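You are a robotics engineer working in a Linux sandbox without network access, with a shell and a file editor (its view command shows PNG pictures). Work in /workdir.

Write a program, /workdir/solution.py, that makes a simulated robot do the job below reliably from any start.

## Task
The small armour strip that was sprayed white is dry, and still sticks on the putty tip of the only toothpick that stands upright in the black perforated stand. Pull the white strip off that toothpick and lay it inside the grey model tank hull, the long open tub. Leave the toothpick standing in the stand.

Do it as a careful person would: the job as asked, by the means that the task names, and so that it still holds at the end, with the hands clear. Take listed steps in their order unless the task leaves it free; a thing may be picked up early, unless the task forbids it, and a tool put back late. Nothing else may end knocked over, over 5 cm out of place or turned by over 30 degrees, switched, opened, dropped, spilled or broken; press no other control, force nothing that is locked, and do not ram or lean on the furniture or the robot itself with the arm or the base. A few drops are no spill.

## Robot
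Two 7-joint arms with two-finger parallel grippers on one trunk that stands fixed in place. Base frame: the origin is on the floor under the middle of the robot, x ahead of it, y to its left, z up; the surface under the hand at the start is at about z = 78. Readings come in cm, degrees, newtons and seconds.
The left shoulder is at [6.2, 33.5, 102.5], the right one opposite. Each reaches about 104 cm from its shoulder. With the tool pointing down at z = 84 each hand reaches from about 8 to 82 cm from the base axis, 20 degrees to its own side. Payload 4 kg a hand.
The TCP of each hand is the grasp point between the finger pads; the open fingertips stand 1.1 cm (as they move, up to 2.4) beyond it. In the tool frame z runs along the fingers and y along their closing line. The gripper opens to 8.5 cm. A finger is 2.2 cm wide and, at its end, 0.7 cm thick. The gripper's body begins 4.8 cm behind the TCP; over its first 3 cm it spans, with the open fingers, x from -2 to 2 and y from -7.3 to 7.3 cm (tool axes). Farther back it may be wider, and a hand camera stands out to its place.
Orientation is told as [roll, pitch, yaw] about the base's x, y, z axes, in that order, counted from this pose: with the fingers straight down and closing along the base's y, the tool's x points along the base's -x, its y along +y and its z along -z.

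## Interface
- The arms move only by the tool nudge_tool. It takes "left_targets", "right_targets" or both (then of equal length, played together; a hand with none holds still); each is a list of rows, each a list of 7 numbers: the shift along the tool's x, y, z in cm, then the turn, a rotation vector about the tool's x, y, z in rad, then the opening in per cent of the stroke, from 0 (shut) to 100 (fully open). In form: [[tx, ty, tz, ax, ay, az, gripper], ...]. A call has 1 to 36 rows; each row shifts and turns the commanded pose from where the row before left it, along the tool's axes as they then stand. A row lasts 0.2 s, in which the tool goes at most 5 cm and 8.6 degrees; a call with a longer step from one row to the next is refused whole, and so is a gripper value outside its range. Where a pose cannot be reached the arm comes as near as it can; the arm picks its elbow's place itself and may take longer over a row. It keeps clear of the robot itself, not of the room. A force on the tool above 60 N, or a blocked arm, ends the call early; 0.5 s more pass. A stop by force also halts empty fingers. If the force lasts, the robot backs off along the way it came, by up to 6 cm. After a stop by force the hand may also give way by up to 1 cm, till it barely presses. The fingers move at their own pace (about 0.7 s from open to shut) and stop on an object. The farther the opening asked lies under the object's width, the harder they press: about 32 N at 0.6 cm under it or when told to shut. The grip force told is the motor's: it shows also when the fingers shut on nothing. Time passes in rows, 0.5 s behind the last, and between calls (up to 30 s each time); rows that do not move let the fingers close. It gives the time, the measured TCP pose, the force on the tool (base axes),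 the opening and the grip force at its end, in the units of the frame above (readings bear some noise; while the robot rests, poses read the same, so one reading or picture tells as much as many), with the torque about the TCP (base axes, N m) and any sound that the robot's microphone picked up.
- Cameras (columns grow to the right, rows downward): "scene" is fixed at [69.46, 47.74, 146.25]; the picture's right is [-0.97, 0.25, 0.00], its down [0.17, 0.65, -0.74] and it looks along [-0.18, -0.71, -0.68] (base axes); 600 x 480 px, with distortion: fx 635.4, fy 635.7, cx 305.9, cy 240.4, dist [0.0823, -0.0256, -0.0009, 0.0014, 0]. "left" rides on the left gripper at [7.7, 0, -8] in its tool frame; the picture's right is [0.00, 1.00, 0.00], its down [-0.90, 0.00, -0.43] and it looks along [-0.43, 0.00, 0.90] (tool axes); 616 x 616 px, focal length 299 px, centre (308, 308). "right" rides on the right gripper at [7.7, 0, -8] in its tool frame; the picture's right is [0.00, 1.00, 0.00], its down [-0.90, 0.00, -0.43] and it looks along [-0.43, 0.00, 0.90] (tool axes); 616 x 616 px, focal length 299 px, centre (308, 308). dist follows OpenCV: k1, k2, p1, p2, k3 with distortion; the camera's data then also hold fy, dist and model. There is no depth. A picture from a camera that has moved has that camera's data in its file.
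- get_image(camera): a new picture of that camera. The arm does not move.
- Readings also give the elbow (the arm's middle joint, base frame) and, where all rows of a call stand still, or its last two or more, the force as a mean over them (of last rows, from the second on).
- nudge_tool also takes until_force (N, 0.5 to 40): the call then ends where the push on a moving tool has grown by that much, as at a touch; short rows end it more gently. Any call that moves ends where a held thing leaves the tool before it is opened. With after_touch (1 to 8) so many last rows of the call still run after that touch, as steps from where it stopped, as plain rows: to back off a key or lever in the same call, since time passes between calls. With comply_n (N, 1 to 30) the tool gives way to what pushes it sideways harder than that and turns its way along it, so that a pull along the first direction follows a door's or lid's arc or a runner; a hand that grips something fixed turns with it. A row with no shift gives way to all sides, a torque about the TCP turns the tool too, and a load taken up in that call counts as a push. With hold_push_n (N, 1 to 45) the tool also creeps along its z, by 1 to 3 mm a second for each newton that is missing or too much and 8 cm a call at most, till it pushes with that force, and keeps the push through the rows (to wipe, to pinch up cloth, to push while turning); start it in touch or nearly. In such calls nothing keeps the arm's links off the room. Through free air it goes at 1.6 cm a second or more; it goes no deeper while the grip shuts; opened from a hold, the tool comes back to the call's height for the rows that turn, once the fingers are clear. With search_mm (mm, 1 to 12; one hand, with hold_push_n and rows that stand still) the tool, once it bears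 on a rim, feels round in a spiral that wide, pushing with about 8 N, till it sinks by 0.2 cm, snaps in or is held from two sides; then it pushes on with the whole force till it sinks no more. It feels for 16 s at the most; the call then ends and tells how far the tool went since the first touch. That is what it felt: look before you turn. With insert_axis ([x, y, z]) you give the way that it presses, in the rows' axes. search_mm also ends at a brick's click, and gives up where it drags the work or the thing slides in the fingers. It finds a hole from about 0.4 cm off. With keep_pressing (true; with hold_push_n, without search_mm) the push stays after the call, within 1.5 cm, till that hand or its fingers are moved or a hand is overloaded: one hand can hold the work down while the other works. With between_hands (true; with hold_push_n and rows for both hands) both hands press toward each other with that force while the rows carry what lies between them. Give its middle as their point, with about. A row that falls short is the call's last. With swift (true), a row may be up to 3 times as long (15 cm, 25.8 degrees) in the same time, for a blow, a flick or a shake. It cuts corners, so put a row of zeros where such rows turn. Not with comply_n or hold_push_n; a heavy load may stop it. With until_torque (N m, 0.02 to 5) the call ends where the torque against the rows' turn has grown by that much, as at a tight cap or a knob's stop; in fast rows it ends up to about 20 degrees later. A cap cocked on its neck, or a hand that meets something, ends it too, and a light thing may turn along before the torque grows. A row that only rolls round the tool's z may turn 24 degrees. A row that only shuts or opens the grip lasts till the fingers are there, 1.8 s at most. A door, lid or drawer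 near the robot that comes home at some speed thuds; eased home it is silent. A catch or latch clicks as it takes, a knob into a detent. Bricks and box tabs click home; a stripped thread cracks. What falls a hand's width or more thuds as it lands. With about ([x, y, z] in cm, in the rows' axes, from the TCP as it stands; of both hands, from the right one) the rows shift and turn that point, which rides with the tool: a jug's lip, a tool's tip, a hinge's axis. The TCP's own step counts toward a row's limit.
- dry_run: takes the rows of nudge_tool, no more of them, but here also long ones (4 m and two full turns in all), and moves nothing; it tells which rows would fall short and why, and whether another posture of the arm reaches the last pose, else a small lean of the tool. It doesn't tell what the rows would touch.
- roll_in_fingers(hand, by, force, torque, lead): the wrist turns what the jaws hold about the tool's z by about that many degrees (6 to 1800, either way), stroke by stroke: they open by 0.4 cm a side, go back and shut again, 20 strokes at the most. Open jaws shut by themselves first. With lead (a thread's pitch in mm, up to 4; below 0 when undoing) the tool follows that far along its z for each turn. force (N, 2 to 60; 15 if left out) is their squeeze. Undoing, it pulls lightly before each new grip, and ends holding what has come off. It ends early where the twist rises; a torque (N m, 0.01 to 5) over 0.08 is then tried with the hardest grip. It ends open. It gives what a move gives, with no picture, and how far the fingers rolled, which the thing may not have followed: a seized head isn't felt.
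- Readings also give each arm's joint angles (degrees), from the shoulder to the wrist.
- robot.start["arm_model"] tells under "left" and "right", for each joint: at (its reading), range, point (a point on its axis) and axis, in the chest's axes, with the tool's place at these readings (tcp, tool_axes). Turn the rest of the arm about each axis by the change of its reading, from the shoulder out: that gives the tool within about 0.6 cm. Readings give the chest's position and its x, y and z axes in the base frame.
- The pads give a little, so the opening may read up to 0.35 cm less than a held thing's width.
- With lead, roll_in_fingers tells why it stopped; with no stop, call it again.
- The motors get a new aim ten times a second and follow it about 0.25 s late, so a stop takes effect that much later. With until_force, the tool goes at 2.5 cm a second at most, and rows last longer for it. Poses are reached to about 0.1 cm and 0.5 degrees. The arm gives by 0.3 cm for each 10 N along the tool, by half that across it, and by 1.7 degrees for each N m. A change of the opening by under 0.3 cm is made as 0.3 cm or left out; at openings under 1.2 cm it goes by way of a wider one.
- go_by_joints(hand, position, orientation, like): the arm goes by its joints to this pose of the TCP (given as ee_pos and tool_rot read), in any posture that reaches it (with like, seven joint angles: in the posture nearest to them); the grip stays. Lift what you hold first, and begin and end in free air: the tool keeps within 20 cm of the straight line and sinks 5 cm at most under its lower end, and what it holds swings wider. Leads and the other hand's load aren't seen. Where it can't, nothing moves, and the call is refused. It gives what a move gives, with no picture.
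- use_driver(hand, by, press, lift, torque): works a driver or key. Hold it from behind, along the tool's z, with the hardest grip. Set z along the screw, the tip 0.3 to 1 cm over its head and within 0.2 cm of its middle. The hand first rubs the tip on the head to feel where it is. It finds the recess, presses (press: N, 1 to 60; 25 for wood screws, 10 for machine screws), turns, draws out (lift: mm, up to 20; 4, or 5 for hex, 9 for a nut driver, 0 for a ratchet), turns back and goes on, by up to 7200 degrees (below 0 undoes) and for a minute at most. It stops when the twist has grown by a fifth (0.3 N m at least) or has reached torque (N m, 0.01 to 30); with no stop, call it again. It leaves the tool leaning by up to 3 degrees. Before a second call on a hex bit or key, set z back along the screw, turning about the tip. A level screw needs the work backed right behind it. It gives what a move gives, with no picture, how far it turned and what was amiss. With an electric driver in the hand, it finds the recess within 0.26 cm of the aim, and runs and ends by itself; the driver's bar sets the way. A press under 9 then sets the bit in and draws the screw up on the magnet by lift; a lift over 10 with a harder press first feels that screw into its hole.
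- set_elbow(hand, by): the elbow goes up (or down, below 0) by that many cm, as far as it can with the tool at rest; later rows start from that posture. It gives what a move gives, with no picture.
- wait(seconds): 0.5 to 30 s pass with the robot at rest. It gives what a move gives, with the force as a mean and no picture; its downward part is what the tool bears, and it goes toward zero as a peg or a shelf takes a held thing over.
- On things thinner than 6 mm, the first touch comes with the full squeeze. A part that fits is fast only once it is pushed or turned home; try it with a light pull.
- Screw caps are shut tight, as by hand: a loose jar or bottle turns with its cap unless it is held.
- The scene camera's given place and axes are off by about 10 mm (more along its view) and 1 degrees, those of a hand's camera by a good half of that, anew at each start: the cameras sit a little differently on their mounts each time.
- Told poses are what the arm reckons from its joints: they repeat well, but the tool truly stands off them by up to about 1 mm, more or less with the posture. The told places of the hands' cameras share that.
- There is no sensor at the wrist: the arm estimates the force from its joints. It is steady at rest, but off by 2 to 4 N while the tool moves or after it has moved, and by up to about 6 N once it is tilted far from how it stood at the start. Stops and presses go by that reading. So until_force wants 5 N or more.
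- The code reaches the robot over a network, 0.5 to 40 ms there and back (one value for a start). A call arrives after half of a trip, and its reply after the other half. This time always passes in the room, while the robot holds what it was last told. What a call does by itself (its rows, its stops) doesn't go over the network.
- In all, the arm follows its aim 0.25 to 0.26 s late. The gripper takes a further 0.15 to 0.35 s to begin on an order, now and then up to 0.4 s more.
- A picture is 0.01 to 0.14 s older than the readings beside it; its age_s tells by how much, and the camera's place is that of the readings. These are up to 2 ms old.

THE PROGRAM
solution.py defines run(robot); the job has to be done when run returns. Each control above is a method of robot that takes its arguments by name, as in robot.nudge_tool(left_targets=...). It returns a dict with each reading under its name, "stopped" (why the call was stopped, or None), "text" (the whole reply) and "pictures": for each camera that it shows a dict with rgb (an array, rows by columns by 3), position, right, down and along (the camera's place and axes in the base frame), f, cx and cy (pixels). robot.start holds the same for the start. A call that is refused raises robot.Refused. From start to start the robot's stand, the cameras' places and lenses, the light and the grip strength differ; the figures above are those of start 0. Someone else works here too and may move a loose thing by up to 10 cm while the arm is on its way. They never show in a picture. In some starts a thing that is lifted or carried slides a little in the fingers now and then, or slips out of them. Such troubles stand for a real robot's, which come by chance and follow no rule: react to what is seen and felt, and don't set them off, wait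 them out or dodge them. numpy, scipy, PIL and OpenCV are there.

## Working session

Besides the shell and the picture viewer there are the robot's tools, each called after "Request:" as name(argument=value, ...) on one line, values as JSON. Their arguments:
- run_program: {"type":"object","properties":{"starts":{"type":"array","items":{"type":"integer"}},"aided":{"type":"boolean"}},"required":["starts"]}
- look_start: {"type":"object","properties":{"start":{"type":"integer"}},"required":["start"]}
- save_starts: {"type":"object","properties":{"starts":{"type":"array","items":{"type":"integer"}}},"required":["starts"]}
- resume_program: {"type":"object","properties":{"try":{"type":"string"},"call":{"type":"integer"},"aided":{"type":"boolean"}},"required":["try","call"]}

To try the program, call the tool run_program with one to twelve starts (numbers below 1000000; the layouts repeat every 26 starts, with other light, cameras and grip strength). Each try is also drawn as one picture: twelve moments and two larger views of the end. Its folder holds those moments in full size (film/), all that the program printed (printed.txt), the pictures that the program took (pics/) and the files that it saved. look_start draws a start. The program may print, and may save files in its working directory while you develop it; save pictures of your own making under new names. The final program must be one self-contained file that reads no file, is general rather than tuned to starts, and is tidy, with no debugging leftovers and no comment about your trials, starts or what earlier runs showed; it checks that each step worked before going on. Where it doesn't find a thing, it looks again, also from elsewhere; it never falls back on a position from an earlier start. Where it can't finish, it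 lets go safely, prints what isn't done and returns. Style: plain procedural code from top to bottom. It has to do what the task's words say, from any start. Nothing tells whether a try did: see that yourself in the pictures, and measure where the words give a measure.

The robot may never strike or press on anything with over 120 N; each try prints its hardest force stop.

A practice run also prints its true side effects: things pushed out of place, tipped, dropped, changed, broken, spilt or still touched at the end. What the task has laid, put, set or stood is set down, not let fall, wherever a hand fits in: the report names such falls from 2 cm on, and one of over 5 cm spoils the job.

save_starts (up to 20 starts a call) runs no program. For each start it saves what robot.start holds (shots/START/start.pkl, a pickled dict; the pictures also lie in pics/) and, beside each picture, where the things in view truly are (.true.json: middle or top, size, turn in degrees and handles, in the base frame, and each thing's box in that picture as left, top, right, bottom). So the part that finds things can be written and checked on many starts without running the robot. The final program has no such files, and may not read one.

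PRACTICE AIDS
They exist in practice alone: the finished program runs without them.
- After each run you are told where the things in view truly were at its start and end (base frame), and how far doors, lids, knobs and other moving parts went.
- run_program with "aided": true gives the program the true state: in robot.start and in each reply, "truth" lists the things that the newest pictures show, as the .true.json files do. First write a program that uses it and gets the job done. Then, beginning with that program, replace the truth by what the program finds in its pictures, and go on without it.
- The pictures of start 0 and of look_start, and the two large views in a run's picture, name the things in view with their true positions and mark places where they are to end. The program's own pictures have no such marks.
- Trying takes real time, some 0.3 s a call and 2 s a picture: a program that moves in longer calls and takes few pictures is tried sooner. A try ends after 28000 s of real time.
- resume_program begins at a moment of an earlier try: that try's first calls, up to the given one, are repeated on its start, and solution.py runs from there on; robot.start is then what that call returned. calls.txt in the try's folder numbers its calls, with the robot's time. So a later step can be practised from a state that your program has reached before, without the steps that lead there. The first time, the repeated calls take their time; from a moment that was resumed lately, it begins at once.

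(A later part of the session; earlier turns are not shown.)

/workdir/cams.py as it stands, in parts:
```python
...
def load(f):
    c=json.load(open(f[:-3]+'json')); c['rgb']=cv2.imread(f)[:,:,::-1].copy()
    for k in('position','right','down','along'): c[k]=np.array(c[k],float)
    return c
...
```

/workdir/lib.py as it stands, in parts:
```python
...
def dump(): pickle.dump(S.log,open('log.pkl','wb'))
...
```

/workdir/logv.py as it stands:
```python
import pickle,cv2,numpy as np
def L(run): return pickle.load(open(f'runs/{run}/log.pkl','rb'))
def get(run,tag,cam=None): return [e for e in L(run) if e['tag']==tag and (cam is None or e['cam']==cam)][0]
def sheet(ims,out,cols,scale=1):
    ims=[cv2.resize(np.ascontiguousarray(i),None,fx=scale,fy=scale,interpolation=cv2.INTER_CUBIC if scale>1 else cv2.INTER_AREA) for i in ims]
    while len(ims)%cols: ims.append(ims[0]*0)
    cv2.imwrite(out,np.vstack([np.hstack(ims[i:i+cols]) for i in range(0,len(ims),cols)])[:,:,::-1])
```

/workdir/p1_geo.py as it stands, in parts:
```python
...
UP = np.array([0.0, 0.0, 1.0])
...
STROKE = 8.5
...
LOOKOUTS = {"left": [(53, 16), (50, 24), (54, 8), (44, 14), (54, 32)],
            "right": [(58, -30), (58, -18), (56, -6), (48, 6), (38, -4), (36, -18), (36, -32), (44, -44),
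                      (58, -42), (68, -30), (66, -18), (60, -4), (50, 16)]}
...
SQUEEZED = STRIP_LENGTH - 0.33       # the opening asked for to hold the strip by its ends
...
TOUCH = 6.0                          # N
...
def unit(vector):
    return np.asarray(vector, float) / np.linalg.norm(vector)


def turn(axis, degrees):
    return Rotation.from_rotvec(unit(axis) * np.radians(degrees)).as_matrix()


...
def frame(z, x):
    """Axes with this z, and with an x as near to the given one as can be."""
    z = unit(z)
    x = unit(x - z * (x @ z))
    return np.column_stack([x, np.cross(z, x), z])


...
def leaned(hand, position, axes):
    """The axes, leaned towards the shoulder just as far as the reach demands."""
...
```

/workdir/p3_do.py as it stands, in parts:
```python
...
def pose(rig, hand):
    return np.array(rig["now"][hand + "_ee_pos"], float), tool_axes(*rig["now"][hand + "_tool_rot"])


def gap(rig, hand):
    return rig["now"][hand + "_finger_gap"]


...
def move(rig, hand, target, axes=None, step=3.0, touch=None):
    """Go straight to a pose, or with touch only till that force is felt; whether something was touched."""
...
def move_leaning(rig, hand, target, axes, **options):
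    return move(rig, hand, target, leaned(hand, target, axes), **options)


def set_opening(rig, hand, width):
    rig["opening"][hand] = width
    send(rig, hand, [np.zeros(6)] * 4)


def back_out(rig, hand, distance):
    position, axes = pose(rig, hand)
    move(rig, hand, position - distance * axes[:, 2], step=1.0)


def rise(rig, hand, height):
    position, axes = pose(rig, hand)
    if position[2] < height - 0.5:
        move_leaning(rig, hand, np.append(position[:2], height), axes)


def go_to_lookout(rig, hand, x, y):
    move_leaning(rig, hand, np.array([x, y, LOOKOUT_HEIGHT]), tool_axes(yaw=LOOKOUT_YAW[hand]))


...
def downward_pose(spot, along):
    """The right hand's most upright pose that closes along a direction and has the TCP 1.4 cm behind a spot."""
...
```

```bash
cd /workdir && cat > x1.py <<'EOF'

import pickle
def tr(r):
    return [t for t in r.get('truth',[]) if 'strip' in t['name']]
def run(robot):
    rig = {"robot": robot, "now": robot.start, "opening": {"left": STROKE, "right": SQUEEZED}, "mount": {}}
    np.set_printoptions(precision=2,suppress=True,linewidth=200)
    log=[]
    for k in range(14):
        im=robot.get_image(camera='right')
        p,a=pose(rig,'right')
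        log.append(im['pictures']['right']['rgb'])
        ts=tr(im)
        if k==0: print(ts)
        print(rig['now']['t'],p,gap(rig,'right'),rig['now']['right_grasp_force'],[(t['name'],a.T@(np.array(t.get('middle',t.get('top')))-p)) for t in ts],rig['now']['stopped'])
        if gap(rig,'right')<2.55: break
        d=a.T@np.array([-1.0,2.0,0.0])
        rig['now']=robot.nudge_tool(right_targets=[[*map(float,d),0,0,0,100*SQUEEZED/STROKE]])
    pickle.dump(log,open('log.pkl','wb'))
EOF
cat p1_geo.py p2_see.py p3_do.py x1.py > solution.py; python -c "
import json
print(json.load(open([f for f in __import__('glob').glob('shots/17/pics/*right*.true.json')][0])))" | cut -c1-2500
```

```text
{'time_s': 0.0, 'things': [{'name': 'toothpick with putty', 'centre': [69.5, -16.9, 81.3], 'size': [0.3, 0.3, 6.6], 'yaw': -10.0, 'tilt': 12, 'foot_top_z': [78.1, 84.6]}, {'name': 'airbrush trigger', 'centre': [55.5, 0.4, 92.0], 'handles': [[55.7, 0.4, 92.4]], 'moves': 'turns', 'axis': [0.64, -0.73, -0.23], 'pivot': [54.9, 0.2, 90.6], 'now': -0.0, 'shut_open': [0.0, 22.0], 'box': [588, 343, 603, 357]}, {'name': 'airbrush', 'centre': [54.1, -0.5, 90.8], 'size': [13.7, 2.7, 7.3], 'yaw': -134.0, 'tilt': 26, 'foot_top_z': [84.7, 96.9], 'box': [558, 306, 616, 381]}, {'name': 'airbrush needle stop', 'centre': [49.5, -5.5, 93.9], 'moves': 'turns', 'axis': [0.64, 0.67, -0.36], 'pivot': [49.5, -5.5, 93.9], 'now': 0.0, 'shut_open': [0.0, 270.0], 'box': [567, 298, 582, 311]}, {'name': 'model stowage box', 'centre': [51.0, 25.0, 79.0], 'size': [4.4, 3.0, 1.8], 'yaw': -80.0, 'tilt': 0, 'foot_top_z': [78.1, 79.9]}, {'name': 'model tank hull', 'centre': [63.0, 17.4, 79.6], 'size': [17.6, 5.4, 3.0], 'yaw': -90.0, 'tilt': 0, 'foot_top_z': [78.1, 81.1], 'box': [551, 323, 616, 366]}, {'name': 'mixing cup',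 'centre': [59.0, 28.5, 80.0], 'size': [4.0, 3.9, 3.8], 'yaw': -90.0, 'tilt': 0, 'foot_top_z': [78.1, 81.9]}, {'name': 'toothpick with putty', 'centre': [59.9, 6.1, 78.3], 'size': [0.3, 0.3, 6.6], 'yaw': 59.0, 'tilt': 86, 'foot_top_z': [77.9, 78.6], 'box': [527, 307, 557, 338]}, {'name': 'paint jar cap', 'centre': [67.0, 29.5, 82.6], 'size': [3.0, 3.0, 1.2], 'yaw': -98.0, 'tilt': 0, 'foot_top_z': [82.0, 83.2]}, {'name': 'small bent armour plate', 'centre': [62.4, 4.1, 78.5], 'size': [2.0, 0.8, 0.6], 'yaw': 59.0, 'tilt': 86, 'foot_top_z': [78.1, 78.9], 'box': [518, 335, 531, 343]}, {'name': 'long side armour plate', 'centre': [50.3, 31.9, 78.2], 'size': [6.7, 0.2, 2.4], 'yaw': -84.0, 'tilt': 90, 'foot_top_z': [78.1, 78.3]}, {'name': 'mixing cup', 'centre': [58.0, 34.5, 80.0], 'size': [4.0, 3.9, 3.8], 'yaw': -90.0, 'tilt': 0, 'foot_top_z': [78.1, 81.9]}, {'name': 'braided air hose', 'centre': [52.3, -28.0, 79.9], 'corners': [[59.5, -54.4, 88.0], [53.1, -0.2, 87.2], [51.0, -1.2, 83.2], [59.5, -54.4, 88.0]], 'top_z': 88.0, 'box': [94, 227, 564, 364]}, {'name': 'paint jar', 'centre': [67.0, 29.5, 80.5], 'size': [3.6, 3.6, 4.8], 'yaw': -98.0, 'tilt': 0, 'foot_top_z': [78.1, 82.9]}, {'name': 'airbrush holder', 'centre': [52.7, -3.6, 85.2], 'size': [12.9, 9.4, 14.3], 'yaw': -90.0, 'tilt': 0, 'foot_top_z': [78.1, 92.3], 'box': [440, 245, 599, 351]}, {'name': 'paint jar cap', 'centre
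```

Request:
resume_program(try="016_start17", call=43, aided=true)

```text
start 17: the program crashed; ended at 73 s after 1 calls; force stops 0; side effects: strip is still touched; picture: runs/017_start17/film.png
truly, at the start (base frame, cm): toothpick with putty middle [69.5, -16.9, 81.3], turned -10.0 degrees; airbrush trigger middle [55.5, 0.4, 92.0], turned to -0.0 degrees (shut 0.0, open 22.0); airbrush middle [54.1, -0.5, 90.8], turned -134.0 degrees; airbrush needle stop middle [49.5, -5.5, 93.9], turned to 0.0 degrees (shut 0.0, open 270.0); model stowage box middle [51.0, 25.0, 79.0], turned -80.0 degrees; model tank hull middle [63.0, 17.4, 79.6], turned -90.0 degrees; mixing cup middle [59.0, 28.5, 80.0], turned -90.0 degrees; toothpick with putty middle [59.9, 6.1, 78.3], turned 59.0 degrees; paint jar cap middle [67.0, 29.5, 82.6], turned -98.0 degrees; small bent armour plate middle [62.4, 4.1, 78.5], turned 59.0 degrees; long side armour plate middle [50.3, 31.9, 78.2], turned -84.0 degrees; mixing cup middle [58.0, 34.5, 80.0], turned -90.0 degrees; braided air hose middle [52.3, -28.0, 79.9]; paint jar middle [67.0, 29.5, 80.5], turned -98.0 degrees; airbrush holder middle [52.7, -3.6, 85.2], turned -90.0 degrees; paint jar cap middle [68.2, 35.3, 82.6], turned -86.0 degrees
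truly, at the end (base frame, cm): toothpick with putty middle [69.5, -16.9, 81.3], turned -12.0 degrees; painted armour strip middle [66.7, 7.8, 90.2], turned -102.0 degrees; airbrush trigger middle [55.5, 0.4, 92.0], turned to -0.0 degrees (shut 0.0, open 22.0); airbrush middle [54.1, -0.5, 90.8], turned -134.0 degrees; small bent armour plate middle [62.4, 4.1, 78.5], turned 59.0 degrees; toothpick with putty middle [59.9, 6.1, 78.3], turned 59.0 degrees; model tank hull middle [63.0, 17.4, 79.6], turned -90.0 degrees; airbrush needle stop middle [49.5, -5.5, 93.9], turned to 0.0 degrees (shut 0.0, open 270.0); turntable platter middle [84.2, -0.5, 79.9], turned to 0.0 degrees (shut 0.0, open 360.0); airbrush holder middle [52.7, -3.6, 85.2], turned -90.0 degrees; painting turntable middle [84.2, -0.5, 78.7], turned -90.0 degrees; paint jar cap middle [67.0, 29.5, 82.6], turned -98.0 degrees; toothpick middle [83.7, 17.6, 78.6], turned -4.0 degrees; toothpick middle [84.2, 17.5, 78.6], turned -4.0 degrees; toothpick middle [84.7, 17.5, 78.6], turned -4.0 degrees; paint jar middle [67.0, 29.5, 80.5], turned -98.0 degrees
truly, parts that move: airbrush trigger turns from 0 (shut) to 22 (open) degrees: -0 at the start, -0 to -0 on the way, -0 at the end; airbrush needle stop turns from 0 (shut) to 270 (open) degrees: 0 at the start, 0 to 0 on the way, 0 at the end; pressure knob turns from 0 (shut) to 300 (open) degrees: 150 at the start, 150 to 150 on the way, 150 at the end; turntable platter turns from 0 (shut) to 360 (open) degrees: 0 at the start, 0 to 0 on the way, 0 at the end; extractor switch turns from -12 (shut) to 12 (open) degrees: -12 at the start, -12 to -12 on the way, -12 at the end
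[{'name': 'painted armour strip', 'centre': [66.7, 7.8, 90.2], 'size': [2.8, 0.8, 0.8], 'yaw': -102.0, 'tilt': 23, 'foot_top_z': [89.6, 90.8]}]
Traceback (most recent call last):
  File "solution.py", line 845, in run
    print(rig['now']['t'],p,gap(rig,'right'),rig['now']['right_grasp_force'],[(t['name'],a.T@(np.array(t.get('middle',t.get('top')))-p)) for t in ts],rig['now']['stopped'])
                                                                                              ~~~~~~~~~~~~~~~~~~~~~~~~~~~~~~~~~~~~~~^~
TypeError: unsupported operand type(s) for -: 'NoneType' and 'float'
```

```bash
cd /workdir && sed -i "s/np.array(t.get('middle',t.get('top')))-p))/np.array(t['centre'])-p),t['yaw'],t['tilt'])/; s/    if k==0: print(ts)/    pass/" x1.py && cat p1_geo.py p2_see.py p3_do.py x1.py > solution.py && grep -n "centre'\]" x1.py
```

```text
15:        print(rig['now']['t'],p,gap(rig,'right'),rig['now']['right_grasp_force'],[(t['name'],a.T@(np.array(t['centre'])-p),t['yaw'],t['tilt']) for t in ts],rig['now']['stopped'])
```

Request:
resume_program(try="016_start17", call=43, aided=true)

```text
start 17: the program ran to its end; ended at 72 s after 1 calls; force stops 0; side effects: none; picture: runs/018_start17/film.png
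truly, at the start (base frame, cm): toothpick with putty middle [69.5, -16.9, 81.3], turned -10.0 degrees; airbrush trigger middle [55.5, 0.4, 92.0], turned to -0.0 degrees (shut 0.0, open 22.0); airbrush middle [54.1, -0.5, 90.8], turned -134.0 degrees; airbrush needle stop middle [49.5, -5.5, 93.9], turned to 0.0 degrees (shut 0.0, open 270.0); model stowage box middle [51.0, 25.0, 79.0], turned -80.0 degrees; model tank hull middle [63.0, 17.4, 79.6], turned -90.0 degrees; mixing cup middle [59.0, 28.5, 80.0], turned -90.0 degrees; toothpick with putty middle [59.9, 6.1, 78.3], turned 59.0 degrees; paint jar cap middle [67.0, 29.5, 82.6], turned -98.0 degrees; small bent armour plate middle [62.4, 4.1, 78.5], turned 59.0 degrees; long side armour plate middle [50.3, 31.9, 78.2], turned -84.0 degrees; mixing cup middle [58.0, 34.5, 80.0], turned -90.0 degrees; braided air hose middle [52.3, -28.0, 79.9]; paint jar middle [67.0, 29.5, 80.5], turned -98.0 degrees; airbrush holder middle [52.7, -3.6, 85.2], turned -90.0 degrees; paint jar cap middle [68.2, 35.3, 82.6], turned -86.0 degrees
truly, at the end (base frame, cm): toothpick with putty middle [69.5, -16.9, 81.3], turned -12.0 degrees; perforated parts stand middle [67.0, -14.3, 79.2], turned -90.0 degrees; airbrush trigger middle [55.5, 0.4, 91.9], turned to -0.0 degrees (shut 0.0, open 22.0); airbrush middle [54.1, -0.5, 90.8], turned -134.0 degrees; airbrush needle stop middle [49.5, -5.5, 93.9], turned to 0.0 degrees (shut 0.0, open 270.0); small bent armour plate middle [62.4, 4.1, 78.5], turned 59.0 degrees; airbrush cup lid middle [58.0, -17.5, 78.5], turned -90.0 degrees; airbrush holder middle [52.7, -3.6, 85.2], turned -90.0 degrees; toothpick with putty middle [59.9, 6.1, 78.3], turned 59.0 degrees;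 painted armour strip middle [51.0, -11.7, 78.2], turned 125.0 degrees; turntable platter middle [84.2, -0.5, 79.9], turned to 0.0 degrees (shut 0.0, open 360.0); spray-out pot middle [68.0, -28.0, 82.3], turned -90.0 degrees; painting turntable middle [84.2, -0.5, 78.7], turned -90.0 degrees; cleaner bottle cap middle [80.0, -28.5, 88.9], turned -82.0 degrees; cleaner bottle middle [80.0, -28.5, 83.7], turned -82.0 degrees; clogged filter middle [93.1, -15.0, 91.0], turned -90.0 degrees
truly, parts that move: airbrush trigger turns from 0 (shut) to 22 (open) degrees: -0 at the start, -0 to -0 on the way, -0 at the end; airbrush needle stop turns from 0 (shut) to 270 (open) degrees: 0 at the start, 0 to 0 on the way, 0 at the end; turntable platter turns from 0 (shut) to 360 (open) degrees: 0 at the start, 0 to 0 on the way, 0 at the end
72.0 [67.09 -8.22 91.94] 2.49 0.0 [('painted armour strip', array([-18.59,   3.92,   9.94]), 125.0, 40)] stopped in row 4 (right hand): the held thing left the tool; the commanded pose is now the measured one
```

Request:
resume_program(try="016_start17", call=42, aided=true)

```text
start 17: the program ran to its end; ended at 79 s after 21 calls; force stops 0; side effects: none; picture: runs/019_start17/film.png
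truly, at the start (base frame, cm): toothpick with putty middle [69.5, -16.9, 81.3], turned -10.0 degrees; airbrush trigger middle [55.5, 0.4, 92.0], turned to -0.0 degrees (shut 0.0, open 22.0); airbrush middle [54.1, -0.5, 90.8], turned -134.0 degrees; airbrush needle stop middle [49.5, -5.5, 93.9], turned to 0.0 degrees (shut 0.0, open 270.0); model stowage box middle [51.0, 25.0, 79.0], turned -80.0 degrees; model tank hull middle [63.0, 17.4, 79.6], turned -90.0 degrees; mixing cup middle [59.0, 28.5, 80.0], turned -90.0 degrees; toothpick with putty middle [59.9, 6.1, 78.3], turned 59.0 degrees; paint jar cap middle [67.0, 29.5, 82.6], turned -98.0 degrees; small bent armour plate middle [62.4, 4.1, 78.5], turned 59.0 degrees; long side armour plate middle [50.3, 31.9, 78.2], turned -84.0 degrees; mixing cup middle [58.0, 34.5, 80.0], turned -90.0 degrees; braided air hose middle [52.3, -28.0, 79.9]; paint jar middle [67.0, 29.5, 80.5], turned -98.0 degrees; airbrush holder middle [52.7, -3.6, 85.2], turned -90.0 degrees; paint jar cap middle [68.2, 35.3, 82.6], turned -86.0 degrees
truly, at the end (base frame, cm): toothpick with putty middle [69.5, -16.9, 81.3], turned -12.0 degrees; airbrush trigger middle [53.4, 3.9, 92.0], turned to -0.0 degrees (shut 0.0, open 22.0); airbrush middle [52.4, 2.5, 91.1], turned -133.0 degrees; airbrush needle stop middle [48.1, -2.0, 95.3], turned to 0.0 degrees (shut 0.0, open 270.0); toothpick with putty middle [59.9, 6.1, 78.3], turned 59.0 degrees; small bent armour plate middle [62.4, 4.1, 78.5], turned 59.0 degrees; airbrush holder middle [52.4, -1.9, 85.2], turned -72.0 degrees; painted armour strip middle [66.5, -4.2, 79.3], turned -137.0 degrees; model tank hull middle [63.0, 17.4, 79.6], turned -90.0 degrees; perforated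 parts stand middle [67.0, -14.3, 79.2], turned -90.0 degrees; airbrush cup lid middle [58.0, -17.5, 78.5], turned -90.0 degrees; model stowage box middle [51.0, 25.0, 79.0], turned -80.0 degrees; mixing cup middle [59.0, 28.5, 80.0], turned -90.0 degrees; turntable platter middle [84.2, -0.5, 79.9], turned to 0.0 degrees (shut 0.0, open 360.0); paint jar cap middle [67.0, 29.5, 82.6], turned -98.0 degrees; painting turntable middle [84.2, -0.5, 78.7], turned -90.0 degrees
truly, parts that move: airbrush trigger turns from 0 (shut) to 22 (open) degrees: -0 at the start, -0 to -0 on the way, -0 at the end; airbrush needle stop turns from 0 (shut) to 270 (open) degrees: 0 at the start, 0 to 0 on the way, 0 at the end; pressure knob turns from 0 (shut) to 300 (open) degrees: 150 at the start, 150 to 150 on the way, 150 at the end; turntable platter turns from 0 (shut) to 360 (open) degrees: 0 at the start, 0 to 0 on the way, 0 at the end; extractor switch turns from -12 (shut) to 12 (open) degrees: -12 at the start, -12 to -12 on the way, -12 at the end
70.7 [ 67.38 -17.24  91.99] 2.73 16.5 [('painted armour strip', array([-0.24, -0.08,  1.68]), -102.0, 23)] None
71.6 [ 66.37 -15.24  91.98] 2.73 16.3 [('painted armour strip', array([-0.23, -0.08,  1.67]), -102.0, 23)] None
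72.5 [ 65.38 -13.24  91.95] 2.73 16.5 [('painted armour strip', array([-0.23, -0.08,  1.64]), -102.0, 23)] None
73.3 [ 64.29 -11.27  91.96] 2.73 16.5 [('painted armour strip', array([-0.24, -0.11,  1.65]), -102.0, 23)] None
74.2 [63.31 -9.27 91.97] 2.73 16.0 [('painted armour strip', array([-0.27, -0.11,  1.66]), -102.0, 23)] None
75.1 [62.32 -7.22 91.99] 2.73 16.5 [('painted armour strip', array([-0.28, -0.06,  1.67]), -102.0, 23)] None
76.0 [61.36 -5.21 92.01] 2.73 16.3 [('painted armour strip', array([-0.23, -0.05,  1.7 ]), -102.0, 23)] None
76.8 [60.37 -3.23 91.98] 2.73 16.2 [('painted armour strip', array([-0.23, -0.07,  1.67]), -102.0, 22)] None
77.5 [59.4  -1.29 91.98] 2.73 15.9 [('painted armour strip', array([-0.17, -0.04,  1.69]), -102.0, 22)] None
78.3 [58.37  0.71 91.94] 2.73 16.2 [('painted armour strip', array([-0.22, -0.04,  1.63]), -102.0, 22)] None
79.3 [57.34  2.83 91.99] 2.2 0.0 [('painted armour strip', array([ 6.28,  7.4 , 14.15]), -137.0, 138)] stopped in row 1 (right hand): the held thing left the tool; the commanded pose is now the measured one
```

```bash
cd /workdir && cat > x1.py <<'EOF'

import pickle
def tr(r):
    return [t for t in r.get('truth',[]) if 'strip' in t['name']]
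def run(robot):
    rig = {"robot": robot, "now": robot.start, "opening": {"left": STROKE, "right": SQUEEZED}, "mount": {}}
    np.set_printoptions(precision=2,suppress=True,linewidth=200)
    log=[]; last=None
    for k in range(48):
        im=robot.get_image(camera='right')
        p,a=pose(rig,'right')
        log.append(im['pictures']['right']['rgb'])
        ts=tr(im)
        rel=a.T@(np.array(ts[0]['centre'])-p) if ts else np.zeros(3)
        if last is None or np.linalg.norm(rel-last)>0.12 or k==47:
            print(k,rig['now']['t'],p,gap(rig,'right'),rig['now']['right_grasp_force'],rel,[(t['centre'],t['yaw'],t['tilt']) for t in ts],rig['now']['stopped']); last=rel
        if gap(rig,'right')<2.55: break
        d=a.T@np.array([0.0,3.0 if (k//8)%2==0 else -3.0,0.0])
        rig['now']=robot.nudge_tool(right_targets=[[*map(float,d),0,0,0,100*SQUEEZED/STROKE]])
    pickle.dump(log,open('log.pkl','wb'))
EOF
cat p1_geo.py p2_see.py p3_do.py x1.py > solution.py
```

```text
(no output)
```

Request:
resume_program(try="016_start17", call=42, aided=true)

```text
start 17: the program ran to its end; ended at 85 s after 29 calls; force stops 0; side effects: none; picture: runs/020_start17/film.png
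truly, at the start (base frame, cm): toothpick with putty middle [69.5, -16.9, 81.3], turned -10.0 degrees; airbrush trigger middle [55.5, 0.4, 92.0], turned to -0.0 degrees (shut 0.0, open 22.0); airbrush middle [54.1, -0.5, 90.8], turned -134.0 degrees; airbrush needle stop middle [49.5, -5.5, 93.9], turned to 0.0 degrees (shut 0.0, open 270.0); model stowage box middle [51.0, 25.0, 79.0], turned -80.0 degrees; model tank hull middle [63.0, 17.4, 79.6], turned -90.0 degrees; mixing cup middle [59.0, 28.5, 80.0], turned -90.0 degrees; toothpick with putty middle [59.9, 6.1, 78.3], turned 59.0 degrees; paint jar cap middle [67.0, 29.5, 82.6], turned -98.0 degrees; small bent armour plate middle [62.4, 4.1, 78.5], turned 59.0 degrees; long side armour plate middle [50.3, 31.9, 78.2], turned -84.0 degrees; mixing cup middle [58.0, 34.5, 80.0], turned -90.0 degrees; braided air hose middle [52.3, -28.0, 79.9]; paint jar middle [67.0, 29.5, 80.5], turned -98.0 degrees; airbrush holder middle [52.7, -3.6, 85.2], turned -90.0 degrees; paint jar cap middle [68.2, 35.3, 82.6], turned -86.0 degrees
truly, at the end (base frame, cm): toothpick with putty middle [69.5, -16.9, 81.3], turned -12.0 degrees; perforated parts stand middle [67.0, -14.3, 79.2], turned -90.0 degrees; airbrush trigger middle [55.5, 0.4, 91.9], turned to -0.0 degrees (shut 0.0, open 22.0); airbrush middle [54.1, -0.5, 90.8], turned -134.0 degrees; airbrush cup lid middle [58.0, -17.5, 78.5], turned -90.0 degrees; airbrush needle stop middle [49.5, -5.5, 93.9], turned to 0.0 degrees (shut 0.0, open 270.0); spray-out pot middle [68.0, -28.0, 82.3], turned -90.0 degrees; small bent armour plate middle [62.4, 4.1, 78.5], turned 59.0 degrees; airbrush holder middle [52.7, -3.6, 85.2], turned -90.0 degrees; cleaner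 bottle cap middle [80.0, -28.5, 88.9], turned -82.0 degrees; painted armour strip middle [49.2, -11.5, 79.2], turned -176.0 degrees; toothpick with putty middle [59.9, 6.1, 78.3], turned 59.0 degrees; cleaner bottle middle [80.0, -28.5, 83.7], turned -82.0 degrees; turntable platter middle [84.2, -0.5, 79.9], turned to 0.0 degrees (shut 0.0, open 360.0); painting turntable middle [84.2, -0.5, 78.7], turned -90.0 degrees; braided air hose middle [52.3, -28.0, 79.9]
truly, parts that move: airbrush trigger turns from 0 (shut) to 22 (open) degrees: -0 at the start, -0 to -0 on the way, -0 at the end; airbrush needle stop turns from 0 (shut) to 270 (open) degrees: 0 at the start, 0 to 0 on the way, 0 at the end; turntable platter turns from 0 (shut) to 360 (open) degrees: 0 at the start, 0 to 0 on the way, 0 at the end; extractor switch turns from -12 (shut) to 12 (open) degrees: -12 at the start, -12 to -12 on the way, -12 at the end
0 70.7 [ 67.31 -17.27  91.94] 2.73 16.5 [-0.26 -0.11  1.63] [([67.4, -17.1, 90.3], -102.0, 22)] None
14 85.1 [ 67.34 -11.32  91.89] 2.23 0.0 [-20.47   0.55   8.34] [([49.1, -11.4, 79.4], -174.0, 49)] stopped in row 1 (right hand): the held thing left the tool; the commanded pose is now the measured one
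```

```bash
cd /workdir && python - <<'EOF'
from logv import *
import pickle
V=L('016_start17')
for i,v in enumerate(V): print(i,v['hand'],v['by'],v['t'],v['tool'][0].round(1))
ims=[v['rgb'] for v in V if v['by'] in('grip_on_toothpick','pick_up')]
sheet([i[200:520,150:470] for i in ims],'m1.png',4,1.5)
EOF
```

```text
0 left calibrate 0.9 [ 53.   16.1 106. ]
1 left calibrate 2.3 [ 50.  24. 106.]
2 right calibrate 9.7 [ 58.  -30.  105.9]
3 right calibrate 11.2 [ 58.  -18.1 106. ]
4 right grip_on_toothpick 19.4 [ 66.9 -13.   89. ]
5 right grip_on_toothpick 22.2 [ 71.4 -13.7  89. ]
6 right grip_on_toothpick 26.3 [ 67.6 -19.   88.2]
7 left sight_toothpick 40.8 [ 69.6 -11.7  84.1]
8 left sight_toothpick 52.2 [ 69.6 -10.7  84.4]
9 left search_hull 62.8 [ 53.   16.  105.9]
10 right search_strip 81.3 [ 58.  -30.  105.9]
11 right search_strip 83.0 [ 58.  -17.9 105.9]
12 right search_strip 84.9 [ 56.  -6. 106.]
13 right search_strip 87.0 [ 48.   6. 106.]
14 right pick_up 94.5 [41.6 10.5 91.4]
15 right pick_up 97.5 [41.6 10.5 85.9]
16 left search_hull 109.8 [ 53.   15.9 106. ]
17 right search_strip 128.9 [ 58.  -30.  105.8]
18 right search_strip 130.5 [ 58.1 -18.  106. ]
19 right search_strip 132.4 [ 56.   -6.  105.9]
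20 right search_strip 134.5 [ 48.    6.  105.9]
21 right search_strip 136.4 [ 38.   -4.1 106.1]
22 right pick_up 144.3 [54.7 14.8 91.3]
23 right pick_up 147.3 [54.6 14.8 85.8]
```

View /workdir/m1.png

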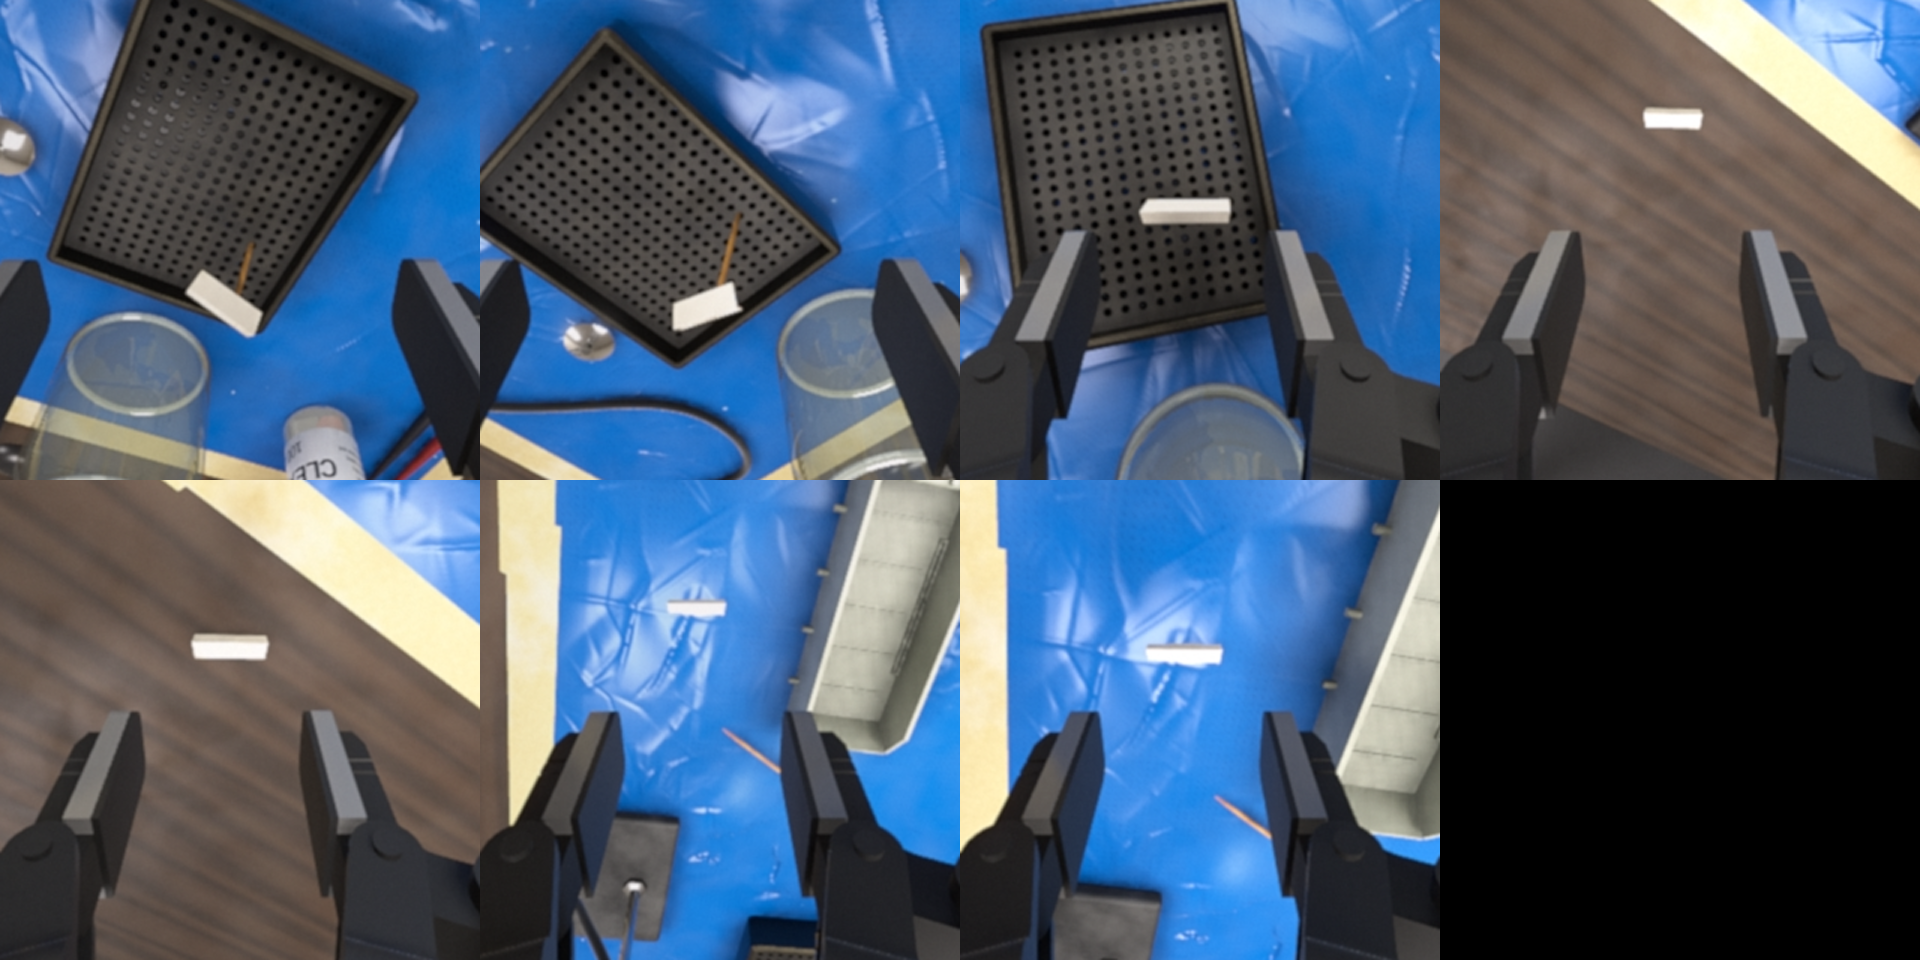

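```bash
cd /workdir && cat > x2.py <<'EOF'

import pickle
def tr(r):
    return [t for t in r.get('truth',[]) if 'strip' in t['name']]
def run(robot):
    rig = {"robot": robot, "now": robot.start, "opening": {"left": STROKE, "right": SQUEEZED}, "mount": {}}
    np.set_printoptions(precision=2,suppress=True,linewidth=200)
    log=[]; last=None
    try:
        p,a=downward_pose(np.array([68.,-3,79.2]),np.array([0,1.,0]))
        move(rig,'right',np.append(p[:2],92),a)
        move(rig,'right',p+2*UP,a)
        move(rig,'right',p-1.2*UP,a,step=0.3,touch=TOUCH)
        move(rig,'right',pose(rig,'right')[0]+0.15*UP)
        set_opening(rig,'right',4.0)
        back_out(rig,'right',4)
        im=robot.get_image(camera='right'); t=tr(im)[0]; print(t); log.append(im['pictures']['right']['rgb'])
        c=np.array(t['centre']); ax=turn(UP,t['yaw'])[:,0]
        along=np.cross(ax,UP)
        across=ax*np.sign(ax[1])
        a=leaned('right',c+6*UP,frame(-UP,across)); p=c+0.6*UP-1.4*a[:,2]
        print(a)
        rig['opening']['right']=2.5
        move(rig,'right',p+3*UP,a)
        move(rig,'right',p-1.2*UP,a,step=0.3,touch=TOUCH)
        move(rig,'right',pose(rig,'right')[0]+0.15*UP)
        set_opening(rig,'right',0.3)
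        print(gap(rig,'right'))
        move(rig,'right',np.array([67.5,-5,90]))
    except Slipped: print('slipped early'); return
    for k in range(60):
        im=robot.get_image(camera='right')
        p,a=pose(rig,'right')
        log.append(im['pictures']['right']['rgb'])
        ts=tr(im)
        rel=a.T@(np.array(ts[0]['centre'])-p) if ts else np.zeros(3)
        if last is None or np.linalg.norm(rel-last)>0.14 or k==59:
            print(k,rig['now']['t'],p,gap(rig,'right'),rig['now']['right_grasp_force'],rel,[(t['centre'],t['yaw'],t['tilt']) for t in ts],rig['now']['stopped']); last=rel
        if gap(rig,'right')<0.35: break
        d=a.T@np.array([0.0,3.0 if (k//3)%2==0 else -3.0,0.0])
        rig['now']=robot.nudge_tool(right_targets=[[*map(float,d),0,0,0,100*0.3/STROKE]])
    pickle.dump(log,open('log.pkl','wb'))
EOF
cat p1_geo.py p2_see.py p3_do.py x2.py > solution.py
```

```text
(no output)
```

Request:
resume_program(try="016_start17", call=42, aided=true)

```text
start 17: the program ran to its end; ended at 72 s after 1 calls; force stops 0; side effects: none; picture: runs/021_start17/film.png
truly, at the start (base frame, cm): toothpick with putty middle [69.5, -16.9, 81.3], turned -10.0 degrees; airbrush trigger middle [55.5, 0.4, 92.0], turned to -0.0 degrees (shut 0.0, open 22.0); airbrush middle [54.1, -0.5, 90.8], turned -134.0 degrees; airbrush needle stop middle [49.5, -5.5, 93.9], turned to 0.0 degrees (shut 0.0, open 270.0); model stowage box middle [51.0, 25.0, 79.0], turned -80.0 degrees; model tank hull middle [63.0, 17.4, 79.6], turned -90.0 degrees; mixing cup middle [59.0, 28.5, 80.0], turned -90.0 degrees; toothpick with putty middle [59.9, 6.1, 78.3], turned 59.0 degrees; paint jar cap middle [67.0, 29.5, 82.6], turned -98.0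 degrees; small bent armour plate middle [62.4, 4.1, 78.5], turned 59.0 degrees; long side armour plate middle [50.3, 31.9, 78.2], turned -84.0 degrees; mixing cup middle [58.0, 34.5, 80.0], turned -90.0 degrees; braided air hose middle [52.3, -28.0, 79.9]; paint jar middle [67.0, 29.5, 80.5], turned -98.0 degrees; airbrush holder middle [52.7, -3.6, 85.2], turned -90.0 degrees; paint jar cap middle [68.2, 35.3, 82.6], turned -86.0 degrees
truly, at the end (base frame, cm): toothpick with putty middle [69.5, -16.9, 81.3], turned -12.0 degrees; perforated parts stand middle [67.0, -14.3, 79.2], turned -90.0 degrees; airbrush trigger middle [55.5, 0.4, 92.0], turned to -0.0 degrees (shut 0.0, open 22.0); airbrush middle [54.1, -0.5, 90.8], turned -134.0 degrees; airbrush needle stop middle [49.5, -5.5, 93.9], turned to 0.0 degrees (shut 0.0, open 270.0); airbrush cup lid middle [58.0, -17.5, 78.5], turned -90.0 degrees; small bent armour plate middle [62.4, 4.1, 78.5], turned 59.0 degrees; airbrush holder middle [52.7, -3.6, 85.2], turned -90.0 degrees; toothpick with putty middle [59.9, 6.1, 78.3], turned 59.0 degrees; turntable platter middle [84.2, -0.5, 79.9], turned to 0.0 degrees (shut 0.0, open 360.0); spray-out pot middle [68.0, -28.0, 82.3], turned -90.0 degrees; painted armour strip middle [50.4, -13.0, 78.5], turned 42.0 degrees; painting turntable middle [84.2, -0.5, 78.7], turned -90.0 degrees; cleaner bottle cap middle [80.0, -28.5, 88.9], turned -82.0 degrees; cleaner bottle middle [80.0, -28.5, 83.7], turned -82.0 degrees; clogged filter middle [93.1, -15.0, 91.0], turned -90.0 degrees
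truly, parts that move: airbrush trigger turns from 0 (shut) to 22 (open) degrees: -0 at the start, -0 to -0 on the way, -0 at the end; airbrush needle stop turns from 0 (shut) to 270 (open) degrees: 0 at the start, 0 to 0 on the way, 0 at the end; turntable platter turns from 0 (shut) to 360 (open) degrees: 0 at the start, 0 to 0 on the way, 0 at the end; extractor switch turns from -12 (shut) to 12 (open) degrees: -12 at the start, -12 to -12 on the way, -12 at the end
slipped early
```

```bash
cd /workdir && cat > x3.py <<'EOF'

import pickle
MODE='side'
def tr(r):
    return [t for t in r.get('truth',[]) if 'strip' in t['name']]
def locate(rig):
    robot=rig['robot']
    rig['opening']['right']=STROKE
    rise(rig,'right',102)
    t=tr(robot.get_image(camera='right')) or tr(robot.get_image(camera='scene'))
    for s in LOOKOUTS['right']:
        if t: break
        go_to_lookout(rig,'right',*s); t=tr(robot.get_image(camera='right'))
    return t[0]
def run(robot):
    rig = {"robot": robot, "now": robot.start, "opening": {"left": STROKE, "right": SQUEEZED}, "mount": {}}
    np.set_printoptions(precision=2,suppress=True,linewidth=200)
    log=[]
    try:
        p,a=pose(rig,'right')
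        move(rig,'right',p+[0,0,10.],leaned('right',p+[0,0,10.],a))
        move(rig,'right',np.array([62,-22,102.]),leaned('right',np.array([62,-22,102.]),frame(-UP,np.array([1.,0,0]))))
        p,a=downward_pose(np.array([42.,-22,79.2]),np.array([0,1.,0]))
        move(rig,'right',np.append(p[:2],102),a)
        move(rig,'right',p+2*UP,a)
        move(rig,'right',p-1.2*UP,a,step=0.3,touch=TOUCH)
        set_opening(rig,'right',4.0)
        back_out(rig,'right',4)
    except Slipped: print('slipped early',pose(rig,'right')[0],pose(rig,'right')[1][:,0])
    for trial in range(3):
      try:
        t=locate(rig); print(t['centre'],t['yaw'],t['tilt'])
        c=np.array(t['centre']); c[2]=78.4; ax=turn(UP,t['yaw'])[:,0]
        p,a=downward_pose(c+0.6*UP,np.cross(ax,UP) if MODE=='side' else ax)
        rig['opening']['right']=2.5 if MODE=='side' else 4.2
        move_leaning(rig,'right',np.append(p[:2],102),a)
        move(rig,'right',p+3*UP,a)
        move(rig,'right',p-1.2*UP,a,step=0.3,touch=TOUCH)
        move(rig,'right',pose(rig,'right')[0]+0.15*UP)
        set_opening(rig,'right',0.3 if MODE=='side' else SQUEEZED)
        g0=gap(rig,'right'); print('gap',g0,'x axis',a[:,0])
        move(rig,'right',pose(rig,'right')[0]+7*UP)
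        last=None
        for k in range(30):
            im=robot.get_image(camera='right')
            p,a=pose(rig,'right')
            log.append(im['pictures']['right']['rgb'])
            ts=tr(im)
            rel=a.T@(np.array(ts[0]['centre'])-p) if ts else np.zeros(3)
            if last is None or np.linalg.norm(rel-last)>0.14 or k==29:
                print(k,rig['now']['t'],p,gap(rig,'right'),rig['now']['right_grasp_force'],rel,[(t['centre'],t['yaw'],t['tilt']) for t in ts],rig['now']['stopped']); last=rel
            if rig['now']['stopped']: break
            goal=np.array([40,-10 if (k//5)%2 else -35,87.])
            d=a.T@(unit(goal-p)*4.5)
            rig['now']=robot.nudge_tool(right_targets=[[*map(float,d),0,0,0,100*rig['opening']['right']/STROKE]])
        else:
            p=pose(rig,'right')[0]
            move(rig,'right',np.append(p[:2],79),step=0.5,touch=TOUCH); set_opening(rig,'right',4.0)
      except Slipped: print('slipped',pose(rig,'right')[0])
    pickle.dump(log,open('log.pkl','wb'))
EOF
cat p1_geo.py p2_see.py p3_do.py x3.py > solution.py
```

```text
(no output)
```

Request:
resume_program(try="016_start17", call=42, aided=true)

```text
start 17: the program ran to its end; ended at 180 s after 155 calls; force stops 0; side effects: none; picture: runs/022_start17/film.png
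truly, at the start (base frame, cm): toothpick with putty middle [69.5, -16.9, 81.3], turned -10.0 degrees; airbrush trigger middle [55.5, 0.4, 92.0], turned to -0.0 degrees (shut 0.0, open 22.0); airbrush middle [54.1, -0.5, 90.8], turned -134.0 degrees; airbrush needle stop middle [49.5, -5.5, 93.9], turned to 0.0 degrees (shut 0.0, open 270.0); model stowage box middle [51.0, 25.0, 79.0], turned -80.0 degrees; model tank hull middle [63.0, 17.4, 79.6], turned -90.0 degrees; mixing cup middle [59.0, 28.5, 80.0], turned -90.0 degrees; toothpick with putty middle [59.9, 6.1, 78.3], turned 59.0 degrees; paint jar cap middle [67.0, 29.5, 82.6], turned -98.0 degrees; small bent armour plate middle [62.4, 4.1, 78.5], turned 59.0 degrees; long side armour plate middle [50.3, 31.9, 78.2], turned -84.0 degrees; mixing cup middle [58.0, 34.5, 80.0], turned -90.0 degrees; braided air hose middle [52.3, -28.0, 79.9]; paint jar middle [67.0, 29.5, 80.5], turned -98.0 degrees; airbrush holder middle [52.7, -3.6, 85.2], turned -90.0 degrees; paint jar cap middle [68.2, 35.3, 82.6], turned -86.0 degrees
truly, at the end (base frame, cm): toothpick with putty middle [69.5, -16.9, 81.3], turned -12.0 degrees; painted armour strip middle [47.7, -23.4, 78.2], turned -104.0 degrees; airbrush holder middle [52.7, -3.6, 85.2], turned -90.0 degrees; airbrush needle stop middle [49.5, -5.5, 93.9], turned to 0.0 degrees (shut 0.0, open 270.0); airbrush cup lid middle [58.0, -17.5, 78.5], turned -90.0 degrees; braided air hose middle [52.3, -28.0, 79.9]; airbrush middle [54.1, -0.5, 90.8], turned -134.0 degrees; airbrush trigger middle [55.5, 0.4, 92.0], turned to -0.0 degrees (shut 0.0, open 22.0); toothpick with putty middle [59.9, 6.1, 78.3], turned 59.0 degrees; perforated parts stand middle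 [67.0, -14.3, 79.2], turned -90.0 degrees; small bent armour plate middle [62.4, 4.1, 78.5], turned 59.0 degrees; spray-out pot middle [68.0, -28.0, 82.3], turned -90.0 degrees; short side armour plate middle [51.3, 39.7, 78.2], turned -98.0 degrees; model tank turret middle [52.9, 52.5, 79.6], turned -42.0 degrees; long side armour plate middle [50.3, 31.9, 78.2], turned -84.0 degrees; model stowage box middle [51.0, 25.0, 79.0], turned -80.0 degrees
truly, parts that move: airbrush trigger turns from 0 (shut) to 22 (open) degrees: -0 at the start, -0 to -0 on the way, -0 at the end; airbrush needle stop turns from 0 (shut) to 270 (open) degrees: 0 at the start, 0 to 0 on the way, 0 at the end; turntable platter turns from 0 (shut) to 360 (open) degrees: 0 at the start, 0 to 0 on the way, 0 at the end; extractor switch turns from -12 (shut) to 12 (open) degrees: -12 at the start, -12 to -12 on the way, -12 at the end
[12.68  4.33  8.8 ] [([47.7, -23.4, 78.2], -104.0, 118)] None
6 156.3 [ 40.29 -30.18  87.  ] 0.29 0.0 [8.42 5.48 8.8 ] [([47.7, -23.4, 78.2], -104.0, 118)] None
7 157.1 [ 40.19 -25.63  87.06] 0.29 0.0 [4.02 6.72 8.86] [([47.7, -23.4, 78.2], -104.0, 118)] None
8 157.8 [ 40.14 -21.12  87.02] 0.29 0.1 [-0.36  7.86  8.85] [([47.7, -23.4, 78.2], -104.0, 118)] None
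9 158.5 [ 40.08 -16.58  86.99] 0.29 0.1 [-4.71  9.04  8.83] [([47.7, -23.4, 78.2], -104.0, 118)] None
10 159.3 [ 40.05 -12.14  87.02] 0.29 0.1 [-9.01 10.16  8.87] [([47.7, -23.4, 78.2], -104.0, 118)] None
11 160.0 [ 39.96 -16.6   87.02] 0.29 0.0 [-4.72  9.14  8.84] [([47.7, -23.4, 78.2], -104.0, 118)] None
12 160.7 [ 40.   -21.09  87.06] 0.29 0.1 [-0.4   8.    8.89] [([47.7, -23.4, 78.2], -104.0, 118)] None
13 161.5 [ 40.01 -25.6   87.04] 0.29 0.1 [3.99 6.88 8.88] [([47.7, -23.4, 78.2], -104.0, 118)] None
14 162.3 [ 40.02 -30.11  87.03] 0.29 0.0 [8.37 5.77 8.87] [([47.7, -23.4, 78.2], -104.0, 118)] None
15 163.1 [ 40.01 -34.63  87.04] 0.29 0.0 [12.73  4.67  8.92] [([47.7, -23.4, 78.2], -104.0, 118)] None
16 163.8 [ 39.93 -30.11  87.02] 0.29 0.0 [8.44 5.84 8.83] [([47.7, -23.4, 78.2], -104.0, 118)] None
17 164.5 [ 40.03 -25.58  87.04] 0.29 0.0 [4.02 6.86 8.86] [([47.7, -23.4, 78.2], -104.0, 118)] None
18 165.2 [ 40.06 -21.14  86.95] 0.29 0.1 [-0.3   7.93  8.78] [([47.7, -23.4, 78.2], -104.0, 118)] None
19 166.0 [ 39.94 -16.55  86.99] 0.29 0.0 [-4.74  9.17  8.82] [([47.7, -23.4, 78.2], -104.0, 118)] None
20 166.7 [ 40.01 -12.1   86.99] 0.29 0.1 [-9.05 10.23  8.81] [([47.7, -23.4, 78.2], -104.0, 118)] None
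21 167.4 [ 40.04 -16.58  87.02] 0.29 0.0 [-4.76  9.07  8.84] [([47.7, -23.4, 78.2], -104.0, 118)] None
22 168.2 [ 40.   -21.12  87.1 ] 0.29 0.0 [-0.37  7.99  8.93] [([47.7, -23.4, 78.2], -104.0, 118)] None
23 168.9 [ 39.99 -25.68  87.02] 0.29 0.1 [4.07 6.88 8.86] [([47.7, -23.4, 78.2], -104.0, 118)] None
24 169.6 [ 40.04 -30.16  87.01] 0.29 0.0 [8.4  5.74 8.86] [([47.7, -23.4, 78.2], -104.0, 118)] None
25 170.5 [ 39.94 -34.61  87.02] 0.29 0.0 [12.75  4.74  8.87] [([47.7, -23.4, 78.2], -104.0, 118)] None
26 171.2 [ 39.93 -30.16  87.02] 0.29 0.1 [8.49 5.83 8.83] [([47.7, -23.4, 78.2], -104.0, 118)] None
27 172.0 [ 39.92 -25.53  87.01] 0.29 0.0 [3.99 7.   8.82] [([47.7, -23.4, 78.2], -104.0, 118)] None
28 172.7 [ 40.01 -21.12  87.02] 0.29 0.0 [-0.31  7.98  8.85] [([47.7, -23.4, 78.2], -104.0, 118)] None
29 173.4 [ 39.98 -16.56  87.04] 0.29 0.0 [-4.71  9.14  8.88] [([47.7, -23.4, 78.2], -104.0, 118)] None
```

```bash
cd /workdir && awk 'NR<=6 || /gap|slip/' runs/022_start17/printed.txt | cut -c1-200; grep -n -A3 gap runs/022_start17/printed.txt | cut -c1-200
```

```text
[41.6, -22.0, 78.1] -103.0 40
gap 0.0 x axis [0.22 0.97 0.  ]
slipped [ 41.6  -22.04  85.88]
[41.9, -22.0, 78.1] -103.0 40
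gap 0.0 x axis [0.22 0.97 0.  ]
0 109.5 [ 41.96 -21.97  87.52] 0.2 0.1 [-0.09  6.08  9.34] [([47.9, -23.4, 78.2], -104.0, 118)] None
gap 0.29 x axis [0.24 0.97 0.  ]
2:gap 0.0 x axis [0.22 0.97 0.  ]
3-slipped [ 41.6  -22.04  85.88]
4-[41.9, -22.0, 78.1] -103.0 40
5:gap 0.0 x axis [0.22 0.97 0.  ]
6-0 109.5 [ 41.96 -21.97  87.52] 0.2 0.1 [-0.09  6.08  9.34] [([47.9, -23.4, 78.2], -104.0, 118)] None
7-1 111.0 [ 41.38 -26.44  87.33] 0.2 0.0 [4.39 5.68 9.14] [([47.9, -23.4, 78.2], -104.0, 118)] None
8-2 112.5 [ 40.68 -30.87  87.21] 0.2 0.0 [8.87 5.4  9.02] [([47.9, -23.4, 78.2], -104.0, 118)] None
--
37:gap 0.29 x axis [0.24 0.97 0.  ]
38-0 152.0 [ 47.94 -23.5   87.66] 0.29 0.1 [ 0.02 -0.29  9.46] [([47.7, -23.4, 78.2], -104.0, 118)] None
39-1 152.7 [ 45.38 -27.18  87.49] 0.29 0.0 [4.2  1.27 9.31] [([47.7, -23.4, 78.2], -104.0, 118)] None
40-2 153.4 [ 42.78 -30.81  87.18] 0.29 0.1 [8.36 2.92 9.02] [([47.7, -23.4, 78.2], -104.0, 118)] None
```

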